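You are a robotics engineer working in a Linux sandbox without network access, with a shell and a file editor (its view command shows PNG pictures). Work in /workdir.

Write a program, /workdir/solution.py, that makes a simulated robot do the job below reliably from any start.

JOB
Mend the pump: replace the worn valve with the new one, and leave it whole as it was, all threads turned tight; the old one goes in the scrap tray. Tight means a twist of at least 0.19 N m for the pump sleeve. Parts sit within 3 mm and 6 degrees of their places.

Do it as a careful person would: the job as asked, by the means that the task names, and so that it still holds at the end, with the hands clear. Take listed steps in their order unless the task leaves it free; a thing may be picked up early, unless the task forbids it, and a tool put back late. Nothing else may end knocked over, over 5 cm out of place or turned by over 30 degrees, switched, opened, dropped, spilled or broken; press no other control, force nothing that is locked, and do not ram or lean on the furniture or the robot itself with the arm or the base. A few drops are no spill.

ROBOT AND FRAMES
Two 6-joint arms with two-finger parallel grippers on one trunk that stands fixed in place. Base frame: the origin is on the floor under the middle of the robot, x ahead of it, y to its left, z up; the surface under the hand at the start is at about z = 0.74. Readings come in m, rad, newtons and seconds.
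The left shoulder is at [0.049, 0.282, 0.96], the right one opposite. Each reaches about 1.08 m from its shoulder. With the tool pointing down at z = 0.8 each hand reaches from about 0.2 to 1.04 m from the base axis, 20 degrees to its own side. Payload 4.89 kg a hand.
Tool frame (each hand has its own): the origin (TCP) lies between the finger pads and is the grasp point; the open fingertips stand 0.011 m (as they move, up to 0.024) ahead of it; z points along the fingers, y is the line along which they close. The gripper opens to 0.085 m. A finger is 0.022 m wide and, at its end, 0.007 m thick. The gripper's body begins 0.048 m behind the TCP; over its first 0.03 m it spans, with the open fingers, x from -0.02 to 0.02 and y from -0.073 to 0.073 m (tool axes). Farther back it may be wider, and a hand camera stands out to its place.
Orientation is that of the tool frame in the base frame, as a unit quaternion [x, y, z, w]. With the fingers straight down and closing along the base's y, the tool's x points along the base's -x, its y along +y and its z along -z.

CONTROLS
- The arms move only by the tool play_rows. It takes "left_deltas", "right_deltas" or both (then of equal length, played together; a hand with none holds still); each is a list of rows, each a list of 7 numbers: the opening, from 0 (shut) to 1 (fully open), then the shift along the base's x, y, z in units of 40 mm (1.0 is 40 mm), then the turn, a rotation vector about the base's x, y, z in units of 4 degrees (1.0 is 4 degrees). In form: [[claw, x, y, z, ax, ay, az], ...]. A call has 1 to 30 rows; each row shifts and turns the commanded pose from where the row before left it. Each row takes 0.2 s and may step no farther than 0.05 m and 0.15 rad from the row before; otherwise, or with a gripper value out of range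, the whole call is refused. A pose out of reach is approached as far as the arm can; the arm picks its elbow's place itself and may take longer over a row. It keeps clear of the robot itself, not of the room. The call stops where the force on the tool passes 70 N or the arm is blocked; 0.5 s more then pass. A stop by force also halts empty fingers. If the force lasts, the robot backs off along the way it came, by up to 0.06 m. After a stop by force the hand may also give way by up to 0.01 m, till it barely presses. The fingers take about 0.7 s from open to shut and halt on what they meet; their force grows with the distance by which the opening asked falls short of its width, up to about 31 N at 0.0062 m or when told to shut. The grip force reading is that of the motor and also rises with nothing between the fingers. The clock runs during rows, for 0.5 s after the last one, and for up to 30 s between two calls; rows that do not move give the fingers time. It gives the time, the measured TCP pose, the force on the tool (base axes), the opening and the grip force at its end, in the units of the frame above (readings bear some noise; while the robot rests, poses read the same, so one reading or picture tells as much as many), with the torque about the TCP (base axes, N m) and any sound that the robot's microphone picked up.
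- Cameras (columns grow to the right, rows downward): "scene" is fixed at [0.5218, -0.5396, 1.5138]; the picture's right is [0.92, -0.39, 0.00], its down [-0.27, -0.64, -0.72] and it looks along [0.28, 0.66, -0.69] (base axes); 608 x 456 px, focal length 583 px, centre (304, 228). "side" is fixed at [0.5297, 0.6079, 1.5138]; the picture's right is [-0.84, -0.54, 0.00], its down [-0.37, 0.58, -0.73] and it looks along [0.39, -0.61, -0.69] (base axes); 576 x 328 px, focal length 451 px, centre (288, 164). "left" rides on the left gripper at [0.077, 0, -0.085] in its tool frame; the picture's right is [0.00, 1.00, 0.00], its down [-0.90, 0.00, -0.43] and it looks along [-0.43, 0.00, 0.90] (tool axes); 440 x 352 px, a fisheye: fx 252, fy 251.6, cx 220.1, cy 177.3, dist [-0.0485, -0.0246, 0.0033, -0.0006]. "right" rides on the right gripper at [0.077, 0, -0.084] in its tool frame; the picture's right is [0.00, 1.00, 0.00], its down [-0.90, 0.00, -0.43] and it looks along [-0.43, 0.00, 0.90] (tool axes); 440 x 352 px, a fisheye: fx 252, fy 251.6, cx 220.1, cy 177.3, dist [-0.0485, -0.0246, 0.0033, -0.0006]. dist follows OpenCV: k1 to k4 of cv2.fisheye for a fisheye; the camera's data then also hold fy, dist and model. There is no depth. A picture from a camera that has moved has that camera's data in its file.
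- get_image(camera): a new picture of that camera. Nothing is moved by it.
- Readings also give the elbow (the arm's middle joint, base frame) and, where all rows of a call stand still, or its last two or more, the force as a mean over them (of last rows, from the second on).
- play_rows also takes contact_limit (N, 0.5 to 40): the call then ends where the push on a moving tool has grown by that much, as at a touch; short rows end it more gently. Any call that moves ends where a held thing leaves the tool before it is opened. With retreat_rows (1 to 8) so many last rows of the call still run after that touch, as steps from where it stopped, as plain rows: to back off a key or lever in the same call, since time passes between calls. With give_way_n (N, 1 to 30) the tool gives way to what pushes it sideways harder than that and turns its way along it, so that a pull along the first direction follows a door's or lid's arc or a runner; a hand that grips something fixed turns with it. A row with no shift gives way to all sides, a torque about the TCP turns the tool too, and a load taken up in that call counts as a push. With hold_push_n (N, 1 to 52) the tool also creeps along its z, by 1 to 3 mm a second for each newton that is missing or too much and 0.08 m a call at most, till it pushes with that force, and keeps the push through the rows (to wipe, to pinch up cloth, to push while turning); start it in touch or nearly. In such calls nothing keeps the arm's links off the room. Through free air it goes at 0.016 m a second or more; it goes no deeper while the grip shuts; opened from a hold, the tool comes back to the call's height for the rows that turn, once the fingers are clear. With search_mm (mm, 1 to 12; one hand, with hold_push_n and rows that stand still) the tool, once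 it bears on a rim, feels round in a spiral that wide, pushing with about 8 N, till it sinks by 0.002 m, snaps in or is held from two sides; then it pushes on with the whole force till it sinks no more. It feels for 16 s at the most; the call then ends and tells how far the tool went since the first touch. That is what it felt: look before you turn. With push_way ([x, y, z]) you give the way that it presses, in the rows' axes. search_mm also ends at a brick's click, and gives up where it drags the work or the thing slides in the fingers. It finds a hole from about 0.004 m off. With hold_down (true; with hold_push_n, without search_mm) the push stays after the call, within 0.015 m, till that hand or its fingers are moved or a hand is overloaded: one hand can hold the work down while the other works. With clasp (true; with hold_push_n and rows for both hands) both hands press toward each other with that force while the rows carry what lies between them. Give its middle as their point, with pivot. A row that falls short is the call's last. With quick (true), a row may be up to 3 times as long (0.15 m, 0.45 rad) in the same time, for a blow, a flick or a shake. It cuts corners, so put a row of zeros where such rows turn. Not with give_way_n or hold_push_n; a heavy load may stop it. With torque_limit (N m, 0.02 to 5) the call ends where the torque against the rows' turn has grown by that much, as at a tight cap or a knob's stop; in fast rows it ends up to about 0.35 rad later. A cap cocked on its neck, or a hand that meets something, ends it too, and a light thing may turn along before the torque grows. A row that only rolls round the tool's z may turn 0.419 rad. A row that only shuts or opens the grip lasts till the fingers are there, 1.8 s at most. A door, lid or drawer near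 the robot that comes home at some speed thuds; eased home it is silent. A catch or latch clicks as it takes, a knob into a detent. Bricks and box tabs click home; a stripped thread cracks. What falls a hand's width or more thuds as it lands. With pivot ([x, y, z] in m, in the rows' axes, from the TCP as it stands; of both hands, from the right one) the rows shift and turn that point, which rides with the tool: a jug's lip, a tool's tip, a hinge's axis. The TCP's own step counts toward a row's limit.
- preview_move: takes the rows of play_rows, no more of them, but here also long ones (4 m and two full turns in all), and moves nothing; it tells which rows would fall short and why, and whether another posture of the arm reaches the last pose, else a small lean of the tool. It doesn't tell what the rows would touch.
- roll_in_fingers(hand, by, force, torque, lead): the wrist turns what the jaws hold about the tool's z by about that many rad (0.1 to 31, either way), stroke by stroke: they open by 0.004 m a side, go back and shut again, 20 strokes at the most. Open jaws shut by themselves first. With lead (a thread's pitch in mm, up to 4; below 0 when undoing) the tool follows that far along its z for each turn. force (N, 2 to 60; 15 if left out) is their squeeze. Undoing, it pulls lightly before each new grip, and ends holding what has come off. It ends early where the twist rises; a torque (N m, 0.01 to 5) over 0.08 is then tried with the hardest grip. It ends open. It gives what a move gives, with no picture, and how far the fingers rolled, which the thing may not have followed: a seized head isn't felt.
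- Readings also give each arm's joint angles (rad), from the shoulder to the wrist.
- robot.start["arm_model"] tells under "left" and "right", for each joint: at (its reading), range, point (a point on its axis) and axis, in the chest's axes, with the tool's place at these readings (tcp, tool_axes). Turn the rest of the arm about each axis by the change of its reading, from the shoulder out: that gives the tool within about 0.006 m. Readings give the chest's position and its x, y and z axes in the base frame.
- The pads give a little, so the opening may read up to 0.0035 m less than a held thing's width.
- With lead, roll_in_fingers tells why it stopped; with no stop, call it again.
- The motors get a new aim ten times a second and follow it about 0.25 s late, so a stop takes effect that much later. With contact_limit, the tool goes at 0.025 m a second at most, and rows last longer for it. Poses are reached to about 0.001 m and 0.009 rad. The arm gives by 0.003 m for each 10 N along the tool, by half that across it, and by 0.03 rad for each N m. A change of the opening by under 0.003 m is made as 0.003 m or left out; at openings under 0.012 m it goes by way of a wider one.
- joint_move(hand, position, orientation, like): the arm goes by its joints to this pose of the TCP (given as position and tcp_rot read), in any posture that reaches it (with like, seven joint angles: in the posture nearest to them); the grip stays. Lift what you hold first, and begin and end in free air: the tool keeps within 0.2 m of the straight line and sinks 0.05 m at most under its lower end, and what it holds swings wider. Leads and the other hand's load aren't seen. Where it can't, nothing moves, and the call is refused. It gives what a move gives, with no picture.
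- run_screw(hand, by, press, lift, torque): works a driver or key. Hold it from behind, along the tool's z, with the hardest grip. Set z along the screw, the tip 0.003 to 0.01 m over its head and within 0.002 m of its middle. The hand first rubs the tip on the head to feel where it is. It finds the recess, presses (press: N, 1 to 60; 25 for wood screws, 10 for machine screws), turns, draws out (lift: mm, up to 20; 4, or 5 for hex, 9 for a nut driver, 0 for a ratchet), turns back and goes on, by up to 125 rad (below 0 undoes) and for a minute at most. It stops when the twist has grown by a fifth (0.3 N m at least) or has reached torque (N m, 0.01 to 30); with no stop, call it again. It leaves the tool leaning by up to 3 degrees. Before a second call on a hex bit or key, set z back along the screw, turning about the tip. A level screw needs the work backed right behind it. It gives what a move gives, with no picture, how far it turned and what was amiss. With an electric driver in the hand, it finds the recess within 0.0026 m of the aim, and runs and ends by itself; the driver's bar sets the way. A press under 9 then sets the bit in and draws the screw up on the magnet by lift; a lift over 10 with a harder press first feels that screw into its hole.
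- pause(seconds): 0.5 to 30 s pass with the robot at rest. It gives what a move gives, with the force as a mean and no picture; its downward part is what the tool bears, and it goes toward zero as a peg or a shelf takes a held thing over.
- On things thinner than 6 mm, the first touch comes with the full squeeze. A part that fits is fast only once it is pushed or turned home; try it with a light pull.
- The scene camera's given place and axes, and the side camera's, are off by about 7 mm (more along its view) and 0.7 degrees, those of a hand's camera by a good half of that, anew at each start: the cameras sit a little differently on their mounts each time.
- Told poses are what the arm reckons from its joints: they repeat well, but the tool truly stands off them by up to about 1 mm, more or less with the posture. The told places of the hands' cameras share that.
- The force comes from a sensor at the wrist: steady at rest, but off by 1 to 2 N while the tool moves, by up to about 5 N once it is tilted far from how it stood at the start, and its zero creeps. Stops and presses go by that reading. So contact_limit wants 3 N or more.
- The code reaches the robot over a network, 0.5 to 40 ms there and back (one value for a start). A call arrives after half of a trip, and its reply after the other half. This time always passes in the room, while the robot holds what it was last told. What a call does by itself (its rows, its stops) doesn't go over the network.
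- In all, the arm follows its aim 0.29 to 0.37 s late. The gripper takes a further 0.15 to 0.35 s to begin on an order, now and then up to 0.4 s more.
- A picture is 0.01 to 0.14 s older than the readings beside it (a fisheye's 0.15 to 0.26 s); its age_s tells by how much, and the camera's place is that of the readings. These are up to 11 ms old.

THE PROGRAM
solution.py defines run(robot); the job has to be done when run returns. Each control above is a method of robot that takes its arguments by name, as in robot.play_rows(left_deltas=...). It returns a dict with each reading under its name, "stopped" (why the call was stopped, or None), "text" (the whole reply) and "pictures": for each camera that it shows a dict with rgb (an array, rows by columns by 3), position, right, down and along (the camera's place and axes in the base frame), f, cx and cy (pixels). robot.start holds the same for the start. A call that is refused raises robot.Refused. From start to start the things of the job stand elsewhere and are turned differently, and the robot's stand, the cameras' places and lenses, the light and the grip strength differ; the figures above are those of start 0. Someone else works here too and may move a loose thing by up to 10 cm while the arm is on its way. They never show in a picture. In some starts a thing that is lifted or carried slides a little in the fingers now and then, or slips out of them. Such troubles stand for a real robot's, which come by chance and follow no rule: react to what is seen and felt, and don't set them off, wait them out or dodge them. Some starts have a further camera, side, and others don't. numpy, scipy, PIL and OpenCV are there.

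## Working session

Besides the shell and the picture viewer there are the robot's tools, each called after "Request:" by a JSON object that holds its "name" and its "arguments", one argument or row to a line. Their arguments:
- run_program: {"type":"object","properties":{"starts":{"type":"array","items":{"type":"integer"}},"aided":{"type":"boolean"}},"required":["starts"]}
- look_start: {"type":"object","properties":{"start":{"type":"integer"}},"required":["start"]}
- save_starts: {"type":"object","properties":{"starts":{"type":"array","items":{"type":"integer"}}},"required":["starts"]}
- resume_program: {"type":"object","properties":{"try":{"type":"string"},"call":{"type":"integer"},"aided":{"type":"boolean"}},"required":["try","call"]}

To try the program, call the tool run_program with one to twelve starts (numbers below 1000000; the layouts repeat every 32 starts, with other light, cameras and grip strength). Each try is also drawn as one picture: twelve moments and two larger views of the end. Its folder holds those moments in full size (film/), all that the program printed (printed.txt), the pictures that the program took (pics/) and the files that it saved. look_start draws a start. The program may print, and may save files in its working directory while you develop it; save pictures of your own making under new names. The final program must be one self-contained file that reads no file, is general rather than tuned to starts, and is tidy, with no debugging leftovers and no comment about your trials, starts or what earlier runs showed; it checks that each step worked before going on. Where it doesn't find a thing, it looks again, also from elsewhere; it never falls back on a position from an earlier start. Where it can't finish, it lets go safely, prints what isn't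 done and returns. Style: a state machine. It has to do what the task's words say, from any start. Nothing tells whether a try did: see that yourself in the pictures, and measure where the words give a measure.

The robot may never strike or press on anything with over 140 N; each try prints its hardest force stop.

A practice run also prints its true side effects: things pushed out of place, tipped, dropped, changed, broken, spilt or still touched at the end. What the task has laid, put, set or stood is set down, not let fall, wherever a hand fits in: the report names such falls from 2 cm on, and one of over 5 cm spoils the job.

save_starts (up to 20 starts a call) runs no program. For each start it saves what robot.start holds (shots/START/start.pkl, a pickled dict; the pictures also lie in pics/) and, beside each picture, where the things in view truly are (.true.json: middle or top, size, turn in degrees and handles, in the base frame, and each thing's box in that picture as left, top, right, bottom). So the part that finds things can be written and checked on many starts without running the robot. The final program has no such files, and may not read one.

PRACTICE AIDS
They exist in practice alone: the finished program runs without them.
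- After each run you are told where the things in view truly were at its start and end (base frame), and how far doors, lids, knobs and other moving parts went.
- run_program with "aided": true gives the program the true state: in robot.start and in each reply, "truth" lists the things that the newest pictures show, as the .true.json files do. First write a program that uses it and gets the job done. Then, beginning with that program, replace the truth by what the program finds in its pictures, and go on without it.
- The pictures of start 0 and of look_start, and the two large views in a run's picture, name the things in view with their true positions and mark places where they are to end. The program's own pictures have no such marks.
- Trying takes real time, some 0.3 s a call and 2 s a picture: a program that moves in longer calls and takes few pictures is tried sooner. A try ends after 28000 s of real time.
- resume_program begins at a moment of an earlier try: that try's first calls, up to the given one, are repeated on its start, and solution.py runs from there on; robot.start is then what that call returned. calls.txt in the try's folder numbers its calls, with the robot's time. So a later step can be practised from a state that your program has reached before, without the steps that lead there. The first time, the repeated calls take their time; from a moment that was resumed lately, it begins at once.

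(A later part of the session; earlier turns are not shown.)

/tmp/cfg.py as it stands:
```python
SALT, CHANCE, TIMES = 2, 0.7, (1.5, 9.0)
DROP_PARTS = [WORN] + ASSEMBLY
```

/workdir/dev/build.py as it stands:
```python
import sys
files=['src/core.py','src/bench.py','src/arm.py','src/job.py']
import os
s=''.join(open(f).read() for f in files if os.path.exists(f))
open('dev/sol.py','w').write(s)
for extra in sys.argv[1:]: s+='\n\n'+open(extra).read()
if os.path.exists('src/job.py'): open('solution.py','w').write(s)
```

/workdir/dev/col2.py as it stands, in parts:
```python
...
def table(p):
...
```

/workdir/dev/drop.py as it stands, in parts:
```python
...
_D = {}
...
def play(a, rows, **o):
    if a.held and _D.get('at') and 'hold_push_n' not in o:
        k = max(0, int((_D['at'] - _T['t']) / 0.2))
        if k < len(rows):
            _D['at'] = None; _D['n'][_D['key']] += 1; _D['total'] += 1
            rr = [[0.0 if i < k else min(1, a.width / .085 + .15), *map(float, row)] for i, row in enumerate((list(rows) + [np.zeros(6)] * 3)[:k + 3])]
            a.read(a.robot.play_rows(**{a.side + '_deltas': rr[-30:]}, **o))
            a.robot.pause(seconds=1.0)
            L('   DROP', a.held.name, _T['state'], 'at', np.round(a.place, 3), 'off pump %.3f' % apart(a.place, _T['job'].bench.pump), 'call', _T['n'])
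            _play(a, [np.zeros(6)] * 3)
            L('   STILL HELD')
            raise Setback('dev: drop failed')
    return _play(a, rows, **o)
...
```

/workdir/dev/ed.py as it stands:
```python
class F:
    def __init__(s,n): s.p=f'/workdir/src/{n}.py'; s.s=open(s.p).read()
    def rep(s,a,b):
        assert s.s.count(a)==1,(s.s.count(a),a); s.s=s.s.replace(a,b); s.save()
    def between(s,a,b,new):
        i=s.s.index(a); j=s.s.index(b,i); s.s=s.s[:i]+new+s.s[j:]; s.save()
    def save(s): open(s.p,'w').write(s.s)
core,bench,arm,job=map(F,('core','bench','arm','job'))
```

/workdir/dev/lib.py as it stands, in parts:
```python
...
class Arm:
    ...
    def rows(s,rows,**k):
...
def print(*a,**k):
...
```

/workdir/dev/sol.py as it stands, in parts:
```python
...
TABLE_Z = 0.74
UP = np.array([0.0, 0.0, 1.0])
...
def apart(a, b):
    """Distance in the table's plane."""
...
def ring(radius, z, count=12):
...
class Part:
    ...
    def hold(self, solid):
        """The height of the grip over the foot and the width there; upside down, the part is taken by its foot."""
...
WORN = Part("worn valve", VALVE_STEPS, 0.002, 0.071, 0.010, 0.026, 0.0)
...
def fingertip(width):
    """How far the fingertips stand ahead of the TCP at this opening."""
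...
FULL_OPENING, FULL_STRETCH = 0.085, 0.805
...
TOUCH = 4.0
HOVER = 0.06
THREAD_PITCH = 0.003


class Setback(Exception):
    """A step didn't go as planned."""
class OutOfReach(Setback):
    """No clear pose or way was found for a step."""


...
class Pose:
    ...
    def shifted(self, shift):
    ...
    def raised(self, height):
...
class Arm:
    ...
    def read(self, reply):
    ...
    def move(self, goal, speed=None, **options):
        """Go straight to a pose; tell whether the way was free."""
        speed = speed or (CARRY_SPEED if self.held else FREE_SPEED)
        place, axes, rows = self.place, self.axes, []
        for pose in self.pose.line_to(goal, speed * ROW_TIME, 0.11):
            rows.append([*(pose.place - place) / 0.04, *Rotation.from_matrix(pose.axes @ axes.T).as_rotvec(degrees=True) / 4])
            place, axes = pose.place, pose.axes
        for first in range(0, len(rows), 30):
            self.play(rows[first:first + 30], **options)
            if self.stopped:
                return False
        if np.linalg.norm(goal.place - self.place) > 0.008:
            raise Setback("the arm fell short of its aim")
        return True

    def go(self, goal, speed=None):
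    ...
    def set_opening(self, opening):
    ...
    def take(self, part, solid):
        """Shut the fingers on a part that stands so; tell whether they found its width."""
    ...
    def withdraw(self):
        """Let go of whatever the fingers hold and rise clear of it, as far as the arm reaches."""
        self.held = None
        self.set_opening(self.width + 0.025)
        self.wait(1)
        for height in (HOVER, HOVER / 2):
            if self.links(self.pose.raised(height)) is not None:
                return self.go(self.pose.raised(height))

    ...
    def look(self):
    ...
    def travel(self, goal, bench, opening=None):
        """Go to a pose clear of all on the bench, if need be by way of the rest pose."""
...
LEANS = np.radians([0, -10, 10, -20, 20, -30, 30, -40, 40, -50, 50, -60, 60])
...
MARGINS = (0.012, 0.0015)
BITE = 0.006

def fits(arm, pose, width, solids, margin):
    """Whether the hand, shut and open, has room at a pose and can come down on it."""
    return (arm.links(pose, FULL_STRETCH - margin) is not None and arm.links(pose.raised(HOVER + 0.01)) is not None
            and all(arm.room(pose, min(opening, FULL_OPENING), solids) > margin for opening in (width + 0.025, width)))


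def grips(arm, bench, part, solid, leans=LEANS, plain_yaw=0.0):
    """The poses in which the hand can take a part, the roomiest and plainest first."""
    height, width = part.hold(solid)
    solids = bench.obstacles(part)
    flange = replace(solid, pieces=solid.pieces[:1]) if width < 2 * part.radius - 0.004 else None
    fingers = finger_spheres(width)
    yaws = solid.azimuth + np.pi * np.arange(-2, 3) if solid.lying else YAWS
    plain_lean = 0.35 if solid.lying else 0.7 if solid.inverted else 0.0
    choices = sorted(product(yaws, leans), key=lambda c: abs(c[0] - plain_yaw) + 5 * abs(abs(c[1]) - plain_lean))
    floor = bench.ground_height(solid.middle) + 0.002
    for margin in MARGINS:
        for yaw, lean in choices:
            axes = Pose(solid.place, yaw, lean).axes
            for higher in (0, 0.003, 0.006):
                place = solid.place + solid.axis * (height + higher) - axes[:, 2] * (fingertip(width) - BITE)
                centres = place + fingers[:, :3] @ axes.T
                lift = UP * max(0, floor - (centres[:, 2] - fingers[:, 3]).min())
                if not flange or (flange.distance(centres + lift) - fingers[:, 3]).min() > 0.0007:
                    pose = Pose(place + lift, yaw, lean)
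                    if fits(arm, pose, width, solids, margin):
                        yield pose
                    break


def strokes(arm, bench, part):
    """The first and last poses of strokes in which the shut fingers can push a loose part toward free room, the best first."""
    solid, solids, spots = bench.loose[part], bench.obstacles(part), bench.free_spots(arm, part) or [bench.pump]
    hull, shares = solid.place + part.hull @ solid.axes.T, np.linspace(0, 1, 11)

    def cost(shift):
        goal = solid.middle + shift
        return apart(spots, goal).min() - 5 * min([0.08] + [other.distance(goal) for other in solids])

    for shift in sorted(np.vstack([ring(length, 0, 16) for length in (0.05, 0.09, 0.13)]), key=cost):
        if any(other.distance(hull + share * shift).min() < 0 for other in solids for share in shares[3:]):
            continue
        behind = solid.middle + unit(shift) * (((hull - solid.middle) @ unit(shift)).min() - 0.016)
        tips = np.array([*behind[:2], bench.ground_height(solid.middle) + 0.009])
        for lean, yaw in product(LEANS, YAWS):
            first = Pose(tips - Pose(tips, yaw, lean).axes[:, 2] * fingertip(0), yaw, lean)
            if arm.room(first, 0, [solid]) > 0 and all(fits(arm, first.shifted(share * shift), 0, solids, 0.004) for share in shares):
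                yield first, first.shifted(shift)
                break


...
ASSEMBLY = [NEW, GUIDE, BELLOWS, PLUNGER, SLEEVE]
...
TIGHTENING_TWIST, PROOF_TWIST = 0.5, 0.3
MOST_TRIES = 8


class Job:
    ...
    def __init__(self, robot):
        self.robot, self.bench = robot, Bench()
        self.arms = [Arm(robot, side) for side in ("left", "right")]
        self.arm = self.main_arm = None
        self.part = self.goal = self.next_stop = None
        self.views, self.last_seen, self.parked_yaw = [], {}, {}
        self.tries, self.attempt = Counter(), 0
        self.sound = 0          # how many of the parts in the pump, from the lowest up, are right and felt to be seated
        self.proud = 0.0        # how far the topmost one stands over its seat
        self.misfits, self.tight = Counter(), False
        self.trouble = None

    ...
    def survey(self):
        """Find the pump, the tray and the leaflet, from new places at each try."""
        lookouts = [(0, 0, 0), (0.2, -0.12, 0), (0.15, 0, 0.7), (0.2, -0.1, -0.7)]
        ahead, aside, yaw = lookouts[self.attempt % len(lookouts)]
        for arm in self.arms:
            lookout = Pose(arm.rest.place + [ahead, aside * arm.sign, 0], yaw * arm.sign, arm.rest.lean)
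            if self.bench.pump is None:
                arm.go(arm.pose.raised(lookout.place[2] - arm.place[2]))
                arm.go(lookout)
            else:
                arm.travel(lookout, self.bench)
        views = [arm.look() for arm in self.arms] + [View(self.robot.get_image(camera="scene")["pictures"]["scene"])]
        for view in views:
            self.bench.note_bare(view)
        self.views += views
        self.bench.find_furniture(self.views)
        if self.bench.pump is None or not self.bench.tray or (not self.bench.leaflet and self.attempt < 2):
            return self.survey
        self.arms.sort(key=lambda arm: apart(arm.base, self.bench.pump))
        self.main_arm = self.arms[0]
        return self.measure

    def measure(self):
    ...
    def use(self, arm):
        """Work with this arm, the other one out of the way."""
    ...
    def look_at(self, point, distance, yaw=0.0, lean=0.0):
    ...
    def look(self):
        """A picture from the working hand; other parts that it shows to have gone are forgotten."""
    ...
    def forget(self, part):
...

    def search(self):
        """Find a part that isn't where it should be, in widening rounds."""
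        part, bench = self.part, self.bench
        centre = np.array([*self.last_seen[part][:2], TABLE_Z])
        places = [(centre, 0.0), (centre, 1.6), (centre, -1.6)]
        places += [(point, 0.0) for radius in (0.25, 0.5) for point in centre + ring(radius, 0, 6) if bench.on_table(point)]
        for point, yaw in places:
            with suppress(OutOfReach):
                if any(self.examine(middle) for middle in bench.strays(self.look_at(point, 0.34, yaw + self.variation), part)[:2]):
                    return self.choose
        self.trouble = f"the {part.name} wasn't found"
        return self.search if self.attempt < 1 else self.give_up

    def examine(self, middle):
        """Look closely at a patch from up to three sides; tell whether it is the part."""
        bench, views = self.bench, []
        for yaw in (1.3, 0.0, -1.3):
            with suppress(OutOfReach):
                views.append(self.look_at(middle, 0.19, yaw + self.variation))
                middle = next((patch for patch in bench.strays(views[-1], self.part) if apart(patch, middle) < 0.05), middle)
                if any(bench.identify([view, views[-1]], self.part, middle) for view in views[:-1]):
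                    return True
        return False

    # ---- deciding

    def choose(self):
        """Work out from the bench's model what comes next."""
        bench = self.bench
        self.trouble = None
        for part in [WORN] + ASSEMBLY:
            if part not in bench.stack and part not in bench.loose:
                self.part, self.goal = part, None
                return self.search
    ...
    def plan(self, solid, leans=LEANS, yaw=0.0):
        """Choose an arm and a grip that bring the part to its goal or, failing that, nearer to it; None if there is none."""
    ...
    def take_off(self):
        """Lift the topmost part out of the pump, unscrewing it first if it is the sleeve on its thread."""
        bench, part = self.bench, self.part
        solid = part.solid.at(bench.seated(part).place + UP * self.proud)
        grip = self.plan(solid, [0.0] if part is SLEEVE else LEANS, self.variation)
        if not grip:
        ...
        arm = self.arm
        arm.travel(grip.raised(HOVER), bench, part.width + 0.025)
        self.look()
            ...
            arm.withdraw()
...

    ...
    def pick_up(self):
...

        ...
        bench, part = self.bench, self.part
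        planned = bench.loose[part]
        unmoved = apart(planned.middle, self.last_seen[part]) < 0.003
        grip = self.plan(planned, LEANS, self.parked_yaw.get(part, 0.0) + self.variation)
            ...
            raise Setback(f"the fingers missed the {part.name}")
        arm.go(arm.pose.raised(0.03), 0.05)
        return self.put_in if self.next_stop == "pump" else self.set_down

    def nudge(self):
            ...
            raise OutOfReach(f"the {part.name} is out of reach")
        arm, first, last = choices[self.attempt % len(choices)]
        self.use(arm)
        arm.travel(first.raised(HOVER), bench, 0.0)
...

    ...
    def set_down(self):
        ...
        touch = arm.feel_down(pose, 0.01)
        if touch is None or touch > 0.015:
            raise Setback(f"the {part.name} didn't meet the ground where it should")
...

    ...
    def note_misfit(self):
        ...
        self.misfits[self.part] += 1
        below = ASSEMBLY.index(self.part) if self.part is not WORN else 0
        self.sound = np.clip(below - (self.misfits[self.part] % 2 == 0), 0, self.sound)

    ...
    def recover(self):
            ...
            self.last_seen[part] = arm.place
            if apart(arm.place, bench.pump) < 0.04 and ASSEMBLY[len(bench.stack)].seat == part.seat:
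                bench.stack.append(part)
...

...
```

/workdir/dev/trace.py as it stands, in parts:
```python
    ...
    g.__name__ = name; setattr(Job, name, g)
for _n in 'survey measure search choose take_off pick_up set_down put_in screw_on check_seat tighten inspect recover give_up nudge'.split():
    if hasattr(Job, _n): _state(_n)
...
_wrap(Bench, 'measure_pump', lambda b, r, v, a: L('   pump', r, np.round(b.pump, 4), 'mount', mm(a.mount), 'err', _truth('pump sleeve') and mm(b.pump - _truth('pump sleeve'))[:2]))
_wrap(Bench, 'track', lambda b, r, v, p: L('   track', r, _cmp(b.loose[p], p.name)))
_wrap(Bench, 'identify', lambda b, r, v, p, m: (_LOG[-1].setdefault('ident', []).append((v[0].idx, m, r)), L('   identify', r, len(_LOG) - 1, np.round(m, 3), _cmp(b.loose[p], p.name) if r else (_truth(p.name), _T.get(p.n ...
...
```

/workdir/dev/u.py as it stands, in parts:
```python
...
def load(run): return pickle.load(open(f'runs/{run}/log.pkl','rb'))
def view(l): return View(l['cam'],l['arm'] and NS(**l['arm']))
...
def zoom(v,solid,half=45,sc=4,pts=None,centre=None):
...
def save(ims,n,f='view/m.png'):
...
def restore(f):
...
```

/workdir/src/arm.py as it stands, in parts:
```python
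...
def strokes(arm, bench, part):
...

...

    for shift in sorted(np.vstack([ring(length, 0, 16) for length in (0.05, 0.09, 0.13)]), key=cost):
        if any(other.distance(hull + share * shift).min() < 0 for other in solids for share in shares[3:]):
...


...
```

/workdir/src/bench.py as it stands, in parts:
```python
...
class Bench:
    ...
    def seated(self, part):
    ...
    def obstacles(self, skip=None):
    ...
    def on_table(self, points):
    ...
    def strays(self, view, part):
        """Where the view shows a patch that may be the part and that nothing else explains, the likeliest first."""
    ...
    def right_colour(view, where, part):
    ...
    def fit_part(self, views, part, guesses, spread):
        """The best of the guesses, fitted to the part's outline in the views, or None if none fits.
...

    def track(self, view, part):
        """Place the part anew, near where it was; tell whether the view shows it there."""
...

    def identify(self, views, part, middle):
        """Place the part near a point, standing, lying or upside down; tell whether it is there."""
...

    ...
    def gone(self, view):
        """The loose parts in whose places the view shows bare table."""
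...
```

```bash
cd /workdir && cat > /tmp/e.py <<'E'
exec(open('dev/ed.py').read())
bench.between('''            isolation = (table''','''        return [middle for _''','''            around = cv2.dilate(patch.astype(np.uint8), speck, iterations=4) > patch
            if 0.35 < size < 3 and table[around].mean() > 0.7 and self.right_colour(view, patch, part):
                found.append((abs(np.log(size / 1.3)) - 3 * (table & view.ground)[around].mean(), middle))
''')
E
python3 /tmp/e.py; python3 dev/build.py; cat > /tmp/a.py <<'E'
exec(open('dev/u.py').read())
ims=[]
for run,i in (('033_start188',26),('033_start188',25),('033_start182',35),('033_start180',25)):
    L=load(run); l=L[i]; v=view(l); j,d=restore(l['snap']); b=j.bench
    c=b.pump+[0,-.05,.03] if '188' in run else b.pump+UP*.09
    ims.append(zoom(v,b.spout if '188' in run else None,90 if '188' in run else 45,2 if '188' in run else 4,centre=c))
save(ims,4)
for f in sorted(glob.glob('runs/033_start179/fail*')):
    j,d=restore(f); b=j.bench; s=b.loose[j.part]
    print(s.middle,round(np.degrees(s.azimuth)),b.leaflet.place,[[(np.round((st[1].place-st[0].place)[:2]*100).tolist(),np.degrees([st[0].yaw,st[0].lean]).round().tolist()) for st in islice(strokes(a,b,j.part),3)] for a in j.arms])
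E
python3 /tmp/a.py
```

```text
[ 1.   -0.15  0.76] 74 [ 1.15 -0.    0.74] [[], [([0.0, -13.0], [0.0, -30.0]), ([0.0, 13.0], [15.0, -30.0]), ([0.0, 9.0], [15.0, -20.0])]]
[ 1.03 -0.26  0.77] 133 [ 1.15 -0.    0.74] [[], [([-5.0, 12.0], [45.0, -30.0]), ([0.0, -5.0], [-15.0, -40.0]), ([2.0, -5.0], [-15.0, -20.0])]]
[ 1.03 -0.3   0.77] 119 [ 1.15 -0.    0.74] [[], [([-9.0, 9.0], [45.0, -40.0]), ([-6.0, 6.0], [45.0, -40.0]), ([-5.0, 12.0], [45.0, -40.0])]]
[ 0.99 -0.2   0.77] -72 [ 1.15 -0.    0.74] [[], [([-5.0, 12.0], [60.0, -30.0]), ([-6.0, 6.0], [60.0, -30.0]), ([-3.0, 8.0], [60.0, -30.0])]]Traceback (most recent call last):
  File "/tmp/a.py", line 9, in <module>
    j,d=restore(f); b=j.bench; s=b.loose[j.part]
                                 ~~~~~~~^^^^^^^^
KeyError: Part(name='pump sleeve', steps=[(0.0284, 0.0255, 0.0015), (0.0271, 0.062, 0.003)], hem=0.001, seat=0.071, width=0.056, grip=0.036, rim=0.043, colour=None)
```

View /workdir/view/m.png

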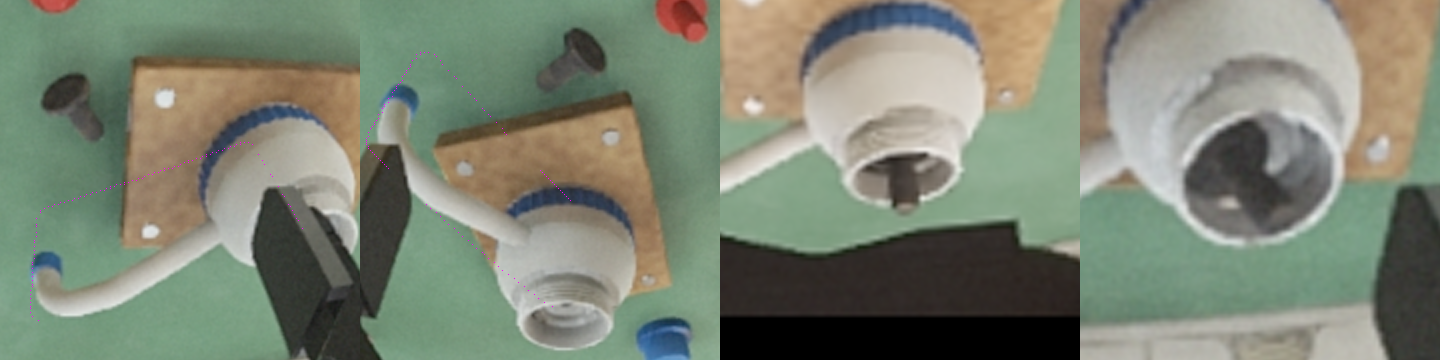

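```bash
cd /workdir && cat > /tmp/e.py <<'E'
exec(open('dev/ed.py').read())
bench.between('''    def track(''','''    def identify(''','''    def track(self, view, part, slack=0.03):
        """Place the part anew, if the view shows it near where it was; tell whether it does."""
        known = self.loose[part]
        solid = self.fit_part([view], part, [known], [0.004, 1e-5, 0.1 if known.lying else 1e-4, 1e-4])
        if not solid or apart(solid.middle, known.middle) > slack:
            return False
        self.loose[part] = solid
        return True

''')
arm.rep('''    """No clear pose or way was found for a step."""''','''    """The arm can't get to where a step needs it."""''')
arm.rep('raise Setback("the arm fell short','raise OutOfReach("the arm fell short')
arm.rep('HOVER = 0.06\n','HOVER = 0.06\nWIDE, NARROW = 0.025, 0.012     # by how much the fingers are opened beyond a part\'s width\n')
arm.rep('self.set_opening(self.width + 0.025)','self.set_opening(self.width + WIDE)')
arm.rep('def fits(arm, pose, width, solids, margin):','def fits(arm, pose, width, solids, margin, spread=WIDE):')
arm.rep('for opening in (width + 0.025, width)))','for opening in (width + spread, width)))')
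arm.rep('''    for margin in MARGINS:
        for yaw, lean in choices:''','''    for margin, spread in [(margin, WIDE) for margin in MARGINS] + [(MARGINS[-1], NARROW)]:
        for yaw, lean in choices:''')
arm.rep('''                    if fits(arm, pose, width, solids, margin):
                        yield pose''','''                    if fits(arm, pose, width, solids, margin, spread):
                        yield pose''')
arm.rep('0, solids, 0.004) for share in shares)','0, solids, 0.004, 0) for share in shares)')
job.rep('''MOST_TRIES = 8

''','''MOST_TRIES = 10


def rank(part):
    """How many parts go into the pump before this one."""
    return 0 if part is WORN else ASSEMBLY.index(part)

''')
job.rep('''        self.misfits, self.tight = Counter(), False
''','''        self.misses, self.misfits, self.tight = Counter(), Counter(), False
''')
job.between('''    def search(self):''','''    def examine(''','''    def search(self):
        """Find a part that isn't where it should be: near there, then in the pump's mouth, then all over the table."""
        part, bench = self.part, self.bench
        centre = np.array([*self.last_seen[part][:2], TABLE_Z])
        places = [(centre, 0.0), (centre, 1.6), (centre, -1.6)]
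        if self.misses[part]:
            places = [(point, 0.0) for radius in (0.25, 0.5) for point in centre + ring(radius, 0, 6) if bench.on_table(point)] + places
        for point, yaw in places:
            with suppress(OutOfReach):
                if any(self.examine(middle) for middle in bench.strays(self.look_at(point, 0.34, yaw + self.variation), part)[:2]):
                    self.misses[part] = 0
                    return self.choose
        self.misses[part] += 1
        if self.misses[part] > 2:
            self.trouble = f"the {part.name} wasn't found"
            return self.give_up
        return self.grope if rank(part) == len(bench.stack) else self.search

''')
job.rep('''    # ---- deciding
''','''    def grope(self):
        """Shut the fingers over the pump's mouth from several sides, which rights a part that leans in it."""
        bench, part = self.bench, self.part
        self.use(self.main_arm)
        arm, place = self.arm, bench.seated(part).place + UP * (part.grip + fingertip(part.width) - BITE)
        for pose in (Pose(place, yaw) for yaw in (1.2, 0.4, -0.4, -1.2)):
            if fits(arm, pose, part.width, bench.obstacles(), 0, FULL_OPENING):
                arm.travel(pose.raised(HOVER), bench, FULL_OPENING)
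                if arm.move(pose, 0.025, contact_limit=TOUCH):
                    arm.set_opening(0)
                    arm.set_opening(FULL_OPENING)
                arm.go(pose.raised(HOVER))
        bench.stack.append(part)
        return self.check_seat

    # ---- deciding
''')
job.rep('bench, part.width + 0.025)','bench, part.width + WIDE)')
job.between('''        planned = bench.loose[part]
        unmoved''','''        arm.go(arm.pose.raised(0.03), 0.05)
        return self.put_in''','''        solid = bench.loose[part]
        unmoved = apart(solid.middle, self.last_seen[part]) < 0.006
        grip = self.plan(solid, LEANS, self.parked_yaw.get(part, 0.0) + self.variation)
        if not grip:
            return self.nudge
        arm, width = self.arm, part.hold(solid)[1]
        arm.travel(grip.raised(HOVER), bench, width + (WIDE if fits(arm, grip, width, bench.obstacles(part), MARGINS[-1]) else NARROW))
        for height, slack in ((HOVER, 0.006), (0, 0.003)):
            if not height and not arm.move(grip, 0.025, contact_limit=2 * TOUCH):
                self.forget(part)
                raise Setback(f"the hand met something on its way to the {part.name}")
            view = self.look()
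            if not bench.track(view, part, slack) and (not unmoved or part in bench.gone(view)):
                self.forget(part)
                raise Setback(f"the {part.name} isn't where it was")
            grip, solid = grip.shifted((bench.loose[part].middle - solid.middle) * [1, 1, 0]), bench.loose[part]
        self.forget(part)
        if not arm.take(part, solid):
            raise Setback(f"the fingers missed the {part.name}")
''')
job.rep('''        arm, first, last = choices[self.attempt % len(choices)]
''','''        unmoved = apart(bench.loose[part].middle, self.last_seen[part]) < 0.01
        arm, first, last = choices[self.attempt % len(choices) if unmoved else 0]
''')
job.rep('if touch is None or touch > 0.015:','if touch is None or touch > 0.012 + 0.004 * self.attempt:')
job.rep('''        below = ASSEMBLY.index(self.part) if self.part is not WORN else 0
        self.sound = np.clip(below - (''','''        self.sound = np.clip(rank(self.part) - (''')
job.rep('if apart(arm.place, bench.pump) < 0.04 and ASSEMBLY[len(bench.stack)].seat == part.seat:','if apart(arm.place, bench.pump) < 0.07 and rank(part) == len(bench.stack):')
E
python3 /tmp/e.py; sed -i "s/ nudge'.split/ nudge grope'.split/; s/lambda b, r, v, p: L('   track'/lambda b, r, v, p, *a: L('   track'/" dev/trace.py; grep -n "grope" dev/trace.py | cut -c1-80; python3 dev/build.py; cat > /tmp/a.py <<'E'
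exec(open('dev/u.py').read())
for r in ('025_start163','026_start165','026_start170','026_start173','033_start186','033_start188'):
    f=sorted(glob.glob(f'runs/{r}/fail_*.pkl'))[0]; j,d=restore(f); b=j.bench; j.use=lambda a:None
    g=j.plan(b.loose[j.part]); print(r,j.part.name,g and (g.place,np.degrees([g.yaw,g.lean])))
L=load('033_start182'); print([(i,l['n'],l['state']) for i,l in enumerate(L)][32:38])
L=load('033_start180'); print([(i,l['n'],l['state']) for i,l in enumerate(L)][22:27])
E
python3 /tmp/a.py
```

```text
25:for _n in 'survey measure search choose take_off pick_up set_down put_in scre
025_start163 worn valve None
026_start165 worn valve (array([0.82, 0.21, 0.77]), array([-122.47,  -20.  ]))
026_start170 pump bellows None
026_start173 pump bellows None
033_start186 valve guide None
033_start188 worn valve None
[(32, 142, 'pick_up'), (33, 155, 'set_down'), (34, 158, 'take_off'), (35, 175, 'search'), (36, 178, 'search'), (37, 181, 'search')]
[(22, 122, 'search'), (23, 125, 'search'), (24, 128, 'take_off'), (25, 143, 'search'), (26, 146, 'search')]
```

```bash
cd /workdir && sed -i 's/for length in (0.05, 0.09, 0.13)/for length in (0.025, 0.05, 0.09, 0.13)/' src/arm.py && python3 dev/build.py && cat > /tmp/a.py <<'E'
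exec(open('dev/u.py').read())
for r in ('033_start188',):
    f=sorted(glob.glob(f'runs/{r}/fail_*.pkl'))[0]; j,d=restore(f); b=j.bench
    print([(np.round((st[1].place-st[0].place)[:2]*100).tolist(),np.degrees([st[0].yaw,st[0].lean]).round().tolist()) for st in islice(strokes(j.main_arm,b,j.part),3)])
E
python3 /tmp/a.py; grep -n "DROP worn" runs/033_start182/log.txt; python3 - <<'E'
import pickle
L=pickle.load(open('/workdir/runs/033_start182/log.pkl','rb')); print([(i,l['n'],l['part'],l['snap']['stack']) for i,l in enumerate(L)][38:42])
E
```

```text
[([2.0, -1.0], [0.0, 0.0]), ([-2.0, -1.0], [0.0, -20.0]), ([-3.0, 0.0], [15.0, -10.0])]
65:   DROP worn valve set_down at [ 0.764 -0.001  0.889] off pump 0.057 call 191Traceback (most recent call last):
  File "<stdin>", line 2, in <module>
TypeError: 'bool' object is not subscriptable
```

```bash
cd /workdir && python3 - <<'E'
import pickle
L=pickle.load(open('/workdir/runs/033_start182/log.pkl','rb')); print([(i,l['n'],l['part'],l['snap'] and l['snap']['stack']) for i,l in enumerate(L) if 185<l['n']<205])
E
python3 dev/resume.py 033_start188 $(basename $(ls runs/033_start188/fail* | head -1)) stop
```

```text
[(39, 199, 'worn valve', []), (40, 202, 'worn valve', [])]
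resume at call 150
```

Request:
{"name": "resume_program", "arguments": {
  "try": "033_start188",
  "call": 150,
  "aided": true
}}

```text
start 188: the program ran to its end; ended at 569 s after 151 calls; force stops 0; side effects: pump valve worn was dropped, not set down; picture: runs/034_start188/film.png
truly, at the start (base frame, m): new valve middle [0.801, 0.088, 0.757], turned -49.0 degrees; pump plunger middle [0.89, 0.2, 0.875], turned -90.0 degrees; pump sleeve middle [0.89, 0.2, 0.842], turned -90.0 degrees; scrap tray top [0.889, -0.024, 0.744], turned 172.0 degrees
truly, at the end (base frame, m): new valve middle [0.801, 0.088, 0.757], turned -49.0 degrees; valve guide middle [0.709, 0.1, 0.754], turned -90.0 degrees; pump bellows middle [0.762, 0.313, 0.763], turned -90.0 degrees; pump plunger middle [0.849, 0.36, 0.757], turned -90.0 degrees; pump sleeve middle [0.758, 0.199, 0.771], turned -84.0 degrees; worn valve middle [0.838, 0.101, 0.749], turned 177.0 degrees; scrap tray top [0.888, -0.028, 0.744], turned 173.0 degrees
Stopped, because the step 'pick_up' kept failing. Not done: the worn valve isn't in the tray; the new valve isn't in the pump; the valve guide isn't in the pump; the pump bellows isn't in the pump; the pump plunger isn't in the pump; the pump sleeve isn't in the pump; the sleeve isn't proven tight.
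```

```bash
cd /workdir && grep -v "^== \(pick\|search\|recover\)\|track True" runs/034_start188/log.txt | cut -c1-130 | head -24; python3 dev/resume.py 033_start182 39 stop
```

```text
   !! no grip
== nudge worn valve tray t=290 call 1
   identify True 2 [0.859 0.099 0.751] at [0.8631, 0.1008, 0.7498] tilt 105 az 32 err [-0.9, -0.2, 0.8] truetilt 104
   !! no grip
== nudge worn valve tray t=312 call 13
   identify True 5 [0.86  0.099 0.751] at [0.8633, 0.1007, 0.7503] tilt 105 az 30 err [-0.7, -0.3, 1.3] truetilt 104
   plan left on its side [0.865 0.102 0.767] yaw 30 lean -20
  !! Setback('the hand met something on its way to the worn valve')
   identify True 9 [0.859 0.098 0.751] at [0.863, 0.1008, 0.7505] tilt 106 az 30 err [-1.0, -0.2, 1.5] truetilt 104
   plan left on its side [0.865 0.102 0.767] yaw -150 lean 20
  !! Setback('the hand met something on its way to the worn valve')
   identify True 13 [0.862 0.101 0.751] at [0.8627, 0.1009, 0.7516] tilt 107 az 30 err [-1.3, -0.1, 2.6] truetilt 104
   plan left on its side [0.867 0.104 0.767] yaw 30 lean -10
  !! Setback('the hand met something on its way to the worn valve')
   identify True 17 [0.86  0.099 0.751] at [0.8635, 0.1002, 0.7515] tilt 108 az 33 err [-0.5, -0.8, 2.5] truetilt 104
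   plan left on its side [0.868 0.103 0.767] yaw -147 lean 10
  !! Setback('the hand met something on its way to the worn valve')
   identify True 21 [0.862 0.101 0.751] at [0.8625, 0.1016, 0.7521] tilt 105 az 30 err [-1.5, 0.6, 3.1] truetilt 104
   !! no grip
== nudge worn valve tray t=447 call 94
   identify True 24 [0.852 0.101 0.751] at [0.8547, 0.1007, 0.753] tilt 109 az 38 err [0.7, -0.3, 4.0] truetilt 104
   !! no grip
== nudge worn valve tray t=474 call 107
   identify True 27 [0.834 0.116 0.751] at [0.8343, 0.1144, 0.7502] tilt 108 az -23 err [-0.7, 0.4, 1.2] truetilt 104
resume at call 199
```

Request:
{"name": "resume_program", "arguments": {
  "try": "033_start182",
  "call": 199,
  "aided": true
}}

```text
start 182: the program ran to its end; ended at 476 s after 66 calls; force stops 0; side effects: none; picture: runs/035_start182/film.png
truly, at the start (base frame, m): new valve middle [0.855, -0.123, 0.757], turned -22.0 degrees; pump plunger middle [0.79, 0.05, 0.875], turned -90.0 degrees; pump sleeve middle [0.79, 0.05, 0.842], turned -90.0 degrees; scrap tray top [0.699, -0.12, 0.744], turned 159.0 degrees
truly, at the end (base frame, m): new valve middle [0.855, -0.123, 0.757], turned -22.0 degrees; valve guide middle [0.591, 0.0, 0.754], turned -91.0 degrees; pump bellows middle [0.645, 0.185, 0.763], turned -61.0 degrees; pump plunger middle [0.79, 0.211, 0.757], turned -90.0 degrees; pump sleeve middle [0.673, 0.068, 0.771], turned -65.0 degrees; worn valve middle [0.704, -0.118, 0.761], turned -50.0 degrees; scrap tray top [0.699, -0.12, 0.744], turned 159.0 degrees; scrap tray middle [0.699, -0.12, 0.751], turned 159.0 degrees
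```

```bash
cd /workdir && grep -v "^== \(pick\|recover\)\|track True" runs/035_start182/log.txt | cut -c1-130 | head -30
```

```text
== search worn valve None t=361 call 1
   identify False 4 [0.673 0.267 0.751] ([0.801, 0.051, 0.83], 62)
   identify False 5 [0.673 0.267 0.751] ([0.801, 0.051, 0.83], 62)
   identify False 5 [0.673 0.267 0.751] ([0.801, 0.051, 0.83], 62)
== grope worn valve None t=392 call 19
== check_seat worn valve None t=438 call 39
   feel -0.5 off [-0.1, -0.6] F [0.7, -0.8, 0.6] w 0.0 yaw 0 lean 0 [0.801, 0.051, 0.83]
== take_off worn valve tray t=449 call 45
   plan left tray [0.79  0.05  0.855] yaw 0 lean 0
   take True 0.01 [-0.1, -0.0, 43.4] y -0.2
== set_down worn valve tray t=459 call 52
   tray True [ 0.698 -0.121  0.74 ] [0.699, -0.12, 0.751]
   feel -0.2 off [-0.1, 0.1] F [0.6, -0.6, 1.2] w 0.01 yaw 0 lean -0 [0.704, -0.118, 0.761]
RECOVERED {'name': 'worn valve', 'centre': [0.704, -0.118, 0.761], 'size': [0.026, 0.026, 0.034], 'yaw': -50.0, 'tilt': 0, 'foot_t
END t=476 calls 66 real 53
```

```bash
cd /workdir && grep -v "^== \(pick\|search\|recover\)\|track True" runs/034_start188/log.txt | cut -c1-130 | tail -9; cat > /tmp/e.py <<'E'
exec(open('dev/ed.py').read())
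arm.rep("WIDE, NARROW = 0.025, 0.012     # by how much the fingers are opened beyond a part's width","SPREAD = 0.025      # by how much the fingers are opened beyond a part's width")
arm.rep('''    for margin, spread in [(margin, WIDE) for margin in MARGINS] + [(MARGINS[-1], NARROW)]:''','''    for margin in MARGINS:''')
arm.rep('solids, margin, spread):\n                        yield','solids, margin):\n                        yield')
job.rep('''        arm, width = self.arm, part.hold(solid)[1]
        arm.travel(grip.raised(HOVER), bench, width + (WIDE if fits(arm, grip, width, bench.obstacles(part), MARGINS[-1]) else NARROW))
''','''        arm = self.arm
        arm.travel(grip.raised(HOVER), bench, part.hold(solid)[1] + SPREAD)
''')
for f in (arm,job): f.s=f.s.replace('WIDE','SPREAD'); f.save()
E
python3 /tmp/e.py; sed -i 's/^SALT, CHANCE, TIMES = .*/SALT, CHANCE, TIMES = 3, 0.7, (1.8, 9.0)/' /tmp/cfg.py
python3 - <<'E'
s=open('/workdir/dev/drop.py').read()
s=s.replace("if k < len(rows):","""foot = (a.place + a.axes @ a.in_hand.place)[2] + 0.04 * sum(r[2] for r in rows[:k + 2])
        base = TABLE_Z + (a.held.seat if _T['state'] in ('put_in', 'take_off') and apart(a.place, _T['job'].bench.pump) < .01 else 0)
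        if k < len(rows) and foot - base < 0.03: _D['at'] = None
        elif k < len(rows):""")
open('/workdir/dev/drop.py','w').write(s)
E
python3 dev/build.py dev/trace.py /tmp/cfg.py dev/drop.py
```

```text
   identify True 27 [0.834 0.116 0.751] at [0.8343, 0.1144, 0.7502] tilt 108 az -23 err [-0.7, 0.4, 1.2] truetilt 104
   !! no grip
== nudge worn valve tray t=504 call 120
   identify True 30 [0.836 0.104 0.751] at [0.8395, 0.1009, 0.7553] tilt 100 az -41 err [1.5, -0.1, 6.3] truetilt 104
   plan left on its side [0.842 0.099 0.771] yaw -41 lean -20
  !! Setback('the hand met something on its way to the worn valve')
   identify True 34 [0.837 0.104 0.751] at [0.8374, 0.1031, 0.7512] tilt 108 az -45 err [-0.6, 2.1, 2.2] truetilt 104
== give_up worn valve tray t=562 call 150
END t=569 calls 151 real 140
```

Request:
{"name": "run_program", "arguments": {
  "starts": [189,190,191,192,193,194,195,196,197,198,199,200],
  "aided": true
}}

```text
start 189: the program ran to its end; ended at 720 s after 447 calls; force stops 0; side effects: none; picture: runs/036_start189/film.png
truly, at the start (base frame, m): new valve middle [0.806, 0.113, 0.757], turned -13.0 degrees; pump plunger middle [0.89, 0.2, 0.875], turned -90.0 degrees; pump sleeve middle [0.89, 0.2, 0.842], turned -90.0 degrees; scrap tray top [0.852, -0.058, 0.744], turned -62.0 degrees
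truly, at the end (base frame, m): new valve middle [0.858, 0.425, 0.749], turned 115.0 degrees; valve guide middle [0.711, 0.351, 0.754], turned -75.0 degrees; pump bellows middle [0.811, 0.35, 0.763], turned -90.0 degrees; pump plunger middle [0.71, 0.133, 0.757], turned 35.0 degrees; pump sleeve middle [0.737, 0.241, 0.771], turned 55.0 degrees; worn valve middle [0.85, -0.065, 0.761], turned -20.0 degrees; scrap tray top [0.852, -0.058, 0.744], turned -62.0 degrees
Stopped, because there is no place for the new valve. Not done: the new valve isn't in the pump; the valve guide isn't in the pump; the pump bellows isn't in the pump; the pump plunger isn't in the pump; the pump sleeve isn't in the pump; the sleeve isn't proven tight.

start 190: the program ran to its end; ended at 858 s after 479 calls; force stops 0; side effects: none; picture: runs/036_start190/film.png
truly, at the start (base frame, m): new valve middle [0.714, 0.284, 0.757], turned 141.0 degrees; pump plunger middle [0.79, 0.2, 0.875], turned -90.0 degrees; pump sleeve middle [0.79, 0.2, 0.842], turned -90.0 degrees; scrap tray top [0.904, -0.007, 0.744], turned -90.0 degrees
truly, at the end (base frame, m): new valve middle [0.79, 0.2, 0.828], turned -41.0 degrees; pump plunger middle [0.79, 0.2, 0.875], turned -14.0 degrees; pump sleeve middle [0.79, 0.2, 0.842], turned -9.0 degrees; worn valve middle [0.903, -0.012, 0.761], turned -115.0 degrees; scrap tray top [0.904, -0.008, 0.744], turned -90.0 degrees
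The pump is mended: the new valve is in, the sleeve is tight and the worn valve lies in the tray.

start 191: the program ran to its end; ended at 401 s after 186 calls; force stops 0; side effects: none; picture: runs/036_start191/film.png
truly, at the start (base frame, m): new valve middle [0.794, -0.186, 0.757], turned -31.0 degrees; pump plunger middle [0.84, 0.1, 0.875], turned -90.0 degrees; pump sleeve middle [0.84, 0.1, 0.842], turned -90.0 degrees; scrap tray top [0.81, -0.06, 0.744], turned -14.0 degrees; scrap tray middle [0.81, -0.06, 0.751], turned -14.0 degrees
truly, at the end (base frame, m): new valve middle [0.794, -0.186, 0.757], turned -31.0 degrees; pump bellows middle [0.84, 0.099, 0.842], turned -89.0 degrees; pump plunger middle [0.84, 0.099, 0.875], turned -88.0 degrees; pump sleeve middle [0.586, 0.116, 0.771], turned 38.0 degrees; scrap tray top [0.81, -0.06, 0.744], turned -14.0 degrees
Stopped, because the step 'take_off' kept failing. Not done: the worn valve isn't in the tray; the new valve isn't in the pump; the sleeve isn't proven tight.

start 192: the program ran to its end; ended at 1008 s after 585 calls; force stops 0; side effects: none; picture: runs/036_start192/film.png
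truly, at the start (base frame, m): new valve middle [0.954, 0.072, 0.757], turned 80.0 degrees; pump plunger middle [0.79, 0.1, 0.875], turned -90.0 degrees; pump sleeve middle [0.79, 0.1, 0.842], turned -90.0 degrees; scrap tray top [0.724, -0.129, 0.744], turned -38.0 degrees; scrap tray middle [0.724, -0.129, 0.751], turned -38.0 degrees
truly, at the end (base frame, m): new valve middle [0.79, 0.1, 0.828], turned 56.0 degrees; pump plunger middle [0.789, 0.1, 0.875], turned -90.0 degrees; pump sleeve middle [0.79, 0.1, 0.842], turned 15.0 degrees; worn valve middle [0.724, -0.131, 0.761], turned -90.0 degrees; scrap tray top [0.724, -0.129, 0.744], turned -38.0 degrees
The pump is mended: the new valve is in, the sleeve is tight and the worn valve lies in the tray.

start 193: the program ran to its end; ended at 746 s after 445 calls; force stops 0; side effects: pump valve worn was dropped, not set down; picture: runs/036_start193/film.png
truly, at the start (base frame, m): new valve middle [0.905, 0.194, 0.757], turned -59.0 degrees; pump plunger middle [0.79, 0.2, 0.875], turned -90.0 degrees; pump sleeve middle [0.79, 0.2, 0.842], turned -90.0 degrees; scrap tray top [0.716, -0.038, 0.744], turned -73.0 degrees; scrap tray middle [0.716, -0.038, 0.751], turned -73.0 degrees
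truly, at the end (base frame, m): new valve middle [0.79, 0.199, 0.828], turned -30.0 degrees; valve guide middle [0.739, 0.163, 0.772], turned -89.0 degrees; pump bellows middle [0.661, 0.3, 0.763], turned -90.0 degrees; pump plunger middle [0.791, 0.36, 0.757], turned -90.0 degrees; pump sleeve middle [0.697, 0.199, 0.771], turned -42.0 degrees; worn valve middle [0.717, -0.04, 0.761], turned -89.0 degrees; scrap tray top [0.716, -0.038, 0.744], turned -73.0 degrees
Stopped, because the step 'search' kept failing. Not done: the valve guide isn't in the pump; the pump bellows isn't in the pump; the pump plunger isn't in the pump; the pump sleeve isn't in the pump; the sleeve isn't proven tight.

start 194: the program ran to its end; ended at 389 s after 188 calls; force stops 0; side effects: none; picture: runs/036_start194/film.png
truly, at the start (base frame, m): new valve middle [0.894, 0.008, 0.757], turned -131.0 degrees; pump plunger middle [0.79, 0.1, 0.875], turned -90.0 degrees; pump sleeve middle [0.79, 0.1, 0.842], turned -90.0 degrees; scrap tray top [0.708, -0.167, 0.744], turned -151.0 degrees; scrap tray middle [0.708, -0.167, 0.751], turned -151.0 degrees
truly, at the end (base frame, m): new valve middle [0.894, 0.008, 0.757], turned -131.0 degrees; pump bellows middle [0.791, 0.1, 0.842], turned -90.0 degrees; pump plunger middle [0.791, 0.101, 0.875], turned -89.0 degrees; pump sleeve middle [0.618, 0.143, 0.771], turned 122.0 degrees; scrap tray top [0.708, -0.167, 0.744], turned -151.0 degrees
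Stopped, because the step 'take_off' kept failing. Not done: the worn valve isn't in the tray; the new valve isn't in the pump; the sleeve isn't proven tight.

start 195: the program ran to its end; ended at 785 s after 455 calls; force stops 0; side effects: none; picture: runs/036_start195/film.png
truly, at the start (base frame, m): new valve middle [0.868, 0.222, 0.757], turned -117.0 degrees; pump plunger middle [0.74, 0.2, 0.875], turned -90.0 degrees; pump sleeve middle [0.74, 0.2, 0.842], turned -90.0 degrees; scrap tray top [0.792, -0.101, 0.744], turned 0.0 degrees; scrap tray middle [0.792, -0.101, 0.751], turned 0.0 degrees
truly, at the end (base frame, m): new valve middle [0.74, 0.2, 0.828], turned -117.0 degrees; pump plunger middle [0.739, 0.2, 0.875], turned -97.0 degrees; pump sleeve middle [0.74, 0.2, 0.842], turned 178.0 degrees; worn valve middle [0.786, -0.098, 0.761], turned -150.0 degrees; scrap tray top [0.793, -0.102, 0.744], turned 0.0 degrees
The pump is mended: the new valve is in, the sleeve is tight and the worn valve lies in the tray.

start 196: the program ran to its end; ended at 390 s after 184 calls; force stops 0; side effects: none; picture: runs/036_start196/film.png
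truly, at the start (base frame, m): new valve middle [0.702, 0.113, 0.757], turned -23.0 degrees; pump plunger middle [0.74, 0.25, 0.875], turned -90.0 degrees; pump sleeve middle [0.74, 0.25, 0.842], turned -90.0 degrees; scrap tray top [0.826, 0.098, 0.744], turned -60.0 degrees; scrap tray middle [0.826, 0.098, 0.751], turned -60.0 degrees
truly, at the end (base frame, m): new valve middle [0.702, 0.113, 0.757], turned -23.0 degrees; pump bellows middle [0.74, 0.25, 0.842], turned -90.0 degrees; pump plunger middle [0.739, 0.25, 0.875], turned -90.0 degrees; pump sleeve middle [0.52, 0.254, 0.771], turned 166.0 degrees; scrap tray top [0.826, 0.098, 0.744], turned -60.0 degrees
Stopped, because the step 'take_off' kept failing. Not done: the worn valve isn't in the tray; the new valve isn't in the pump; the sleeve isn't proven tight.

start 197: the program ran to its end; ended at 731 s after 391 calls; force stops 0; side effects: none; picture: runs/036_start197/film.png
truly, at the start (base frame, m): new valve middle [0.834, 0.038, 0.757], turned -4.0 degrees; pump plunger middle [0.89, 0.15, 0.875], turned -90.0 degrees; pump sleeve middle [0.89, 0.15, 0.842], turned -90.0 degrees; scrap tray top [0.861, -0.089, 0.744], turned -80.0 degrees
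truly, at the end (base frame, m): new valve middle [0.89, 0.15, 0.828], turned -14.0 degrees; pump plunger middle [0.889, 0.15, 0.875], turned -90.0 degrees; pump sleeve middle [0.89, 0.15, 0.842], turned -71.0 degrees; worn valve middle [0.853, -0.096, 0.761], turned 157.0 degrees; scrap tray top [0.86, -0.089, 0.744], turned -80.0 degrees
The pump is mended: the new valve is in, the sleeve is tight and the worn valve lies in the tray.

start 198: the program ran to its end; ended at 451 s after 218 calls; force stops 0; side effects: pump sleeve on the floor; picture: runs/036_start198/film.png
truly, at the start (base frame, m): new valve middle [0.791, 0.147, 0.757], turned 50.0 degrees; pump plunger middle [0.84, 0.25, 0.875], turned -90.0 degrees; pump sleeve middle [0.84, 0.25, 0.842], turned -90.0 degrees; scrap tray top [0.823, 0.042, 0.744], turned -169.0 degrees; scrap tray middle [0.823, 0.042, 0.751], turned -169.0 degrees
truly, at the end (base frame, m): new valve middle [0.791, 0.147, 0.757], turned 50.0 degrees; pump bellows middle [0.84, 0.25, 0.842], turned -90.0 degrees; pump plunger middle [0.84, 0.251, 0.875], turned -89.0 degrees; pump sleeve middle [0.306, 0.215, 0.028], turned 110.0 degrees; scrap tray top [0.823, 0.042, 0.744], turned -169.0 degrees
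Stopped, because the step 'take_off' kept failing. Not done: the worn valve isn't in the tray; the new valve isn't in the pump; the sleeve isn't proven tight.

start 199: the program ran to its end; ended at 802 s after 425 calls; force stops 0; side effects: pump valve worn was dropped, not set down; picture: runs/036_start199/film.png
truly, at the start (base frame, m): new valve middle [0.909, 0.036, 0.757], turned -31.0 degrees; pump plunger middle [0.79, 0.15, 0.875], turned -90.0 degrees; pump sleeve middle [0.79, 0.15, 0.842], turned -90.0 degrees; scrap tray top [0.79, -0.117, 0.744], turned -91.0 degrees
truly, at the end (base frame, m): new valve middle [0.79, 0.15, 0.828], turned -32.0 degrees; pump plunger middle [0.79, 0.151, 0.875], turned -86.0 degrees; pump sleeve middle [0.79, 0.15, 0.842], turned 53.0 degrees; worn valve middle [0.789, -0.119, 0.761], turned -90.0 degrees; scrap tray top [0.79, -0.117, 0.744], turned -91.0 degrees
The pump is mended: the new valve is in, the sleeve is tight and the worn valve lies in the tray.

start 200: the program ran to its end; ended at 436 s after 210 calls; force stops 0; side effects: pump sleeve on the floor; picture: runs/036_start200/film.png
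truly, at the start (base frame, m): new valve middle [0.735, 0.133, 0.757], turned -101.0 degrees; pump plunger middle [0.84, 0.2, 0.875], turned -90.0 degrees; pump sleeve middle [0.84, 0.2, 0.842], turned -90.0 degrees; scrap tray top [0.953, 0.043, 0.744], turned -80.0 degrees
truly, at the end (base frame, m): new valve middle [0.735, 0.133, 0.757], turned -100.0 degrees; pump bellows middle [0.841, 0.2, 0.842], turned -90.0 degrees; pump plunger middle [0.841, 0.2, 0.875], turned -91.0 degrees; pump sleeve middle [0.758, -0.587, 0.028], turned 131.0 degrees; scrap tray top [0.953, 0.043, 0.744], turned -80.0 degrees
Stopped, because the step 'take_off' kept failing. Not done: the worn valve isn't in the tray; the new valve isn't in the pump; the sleeve isn't proven tight.
```

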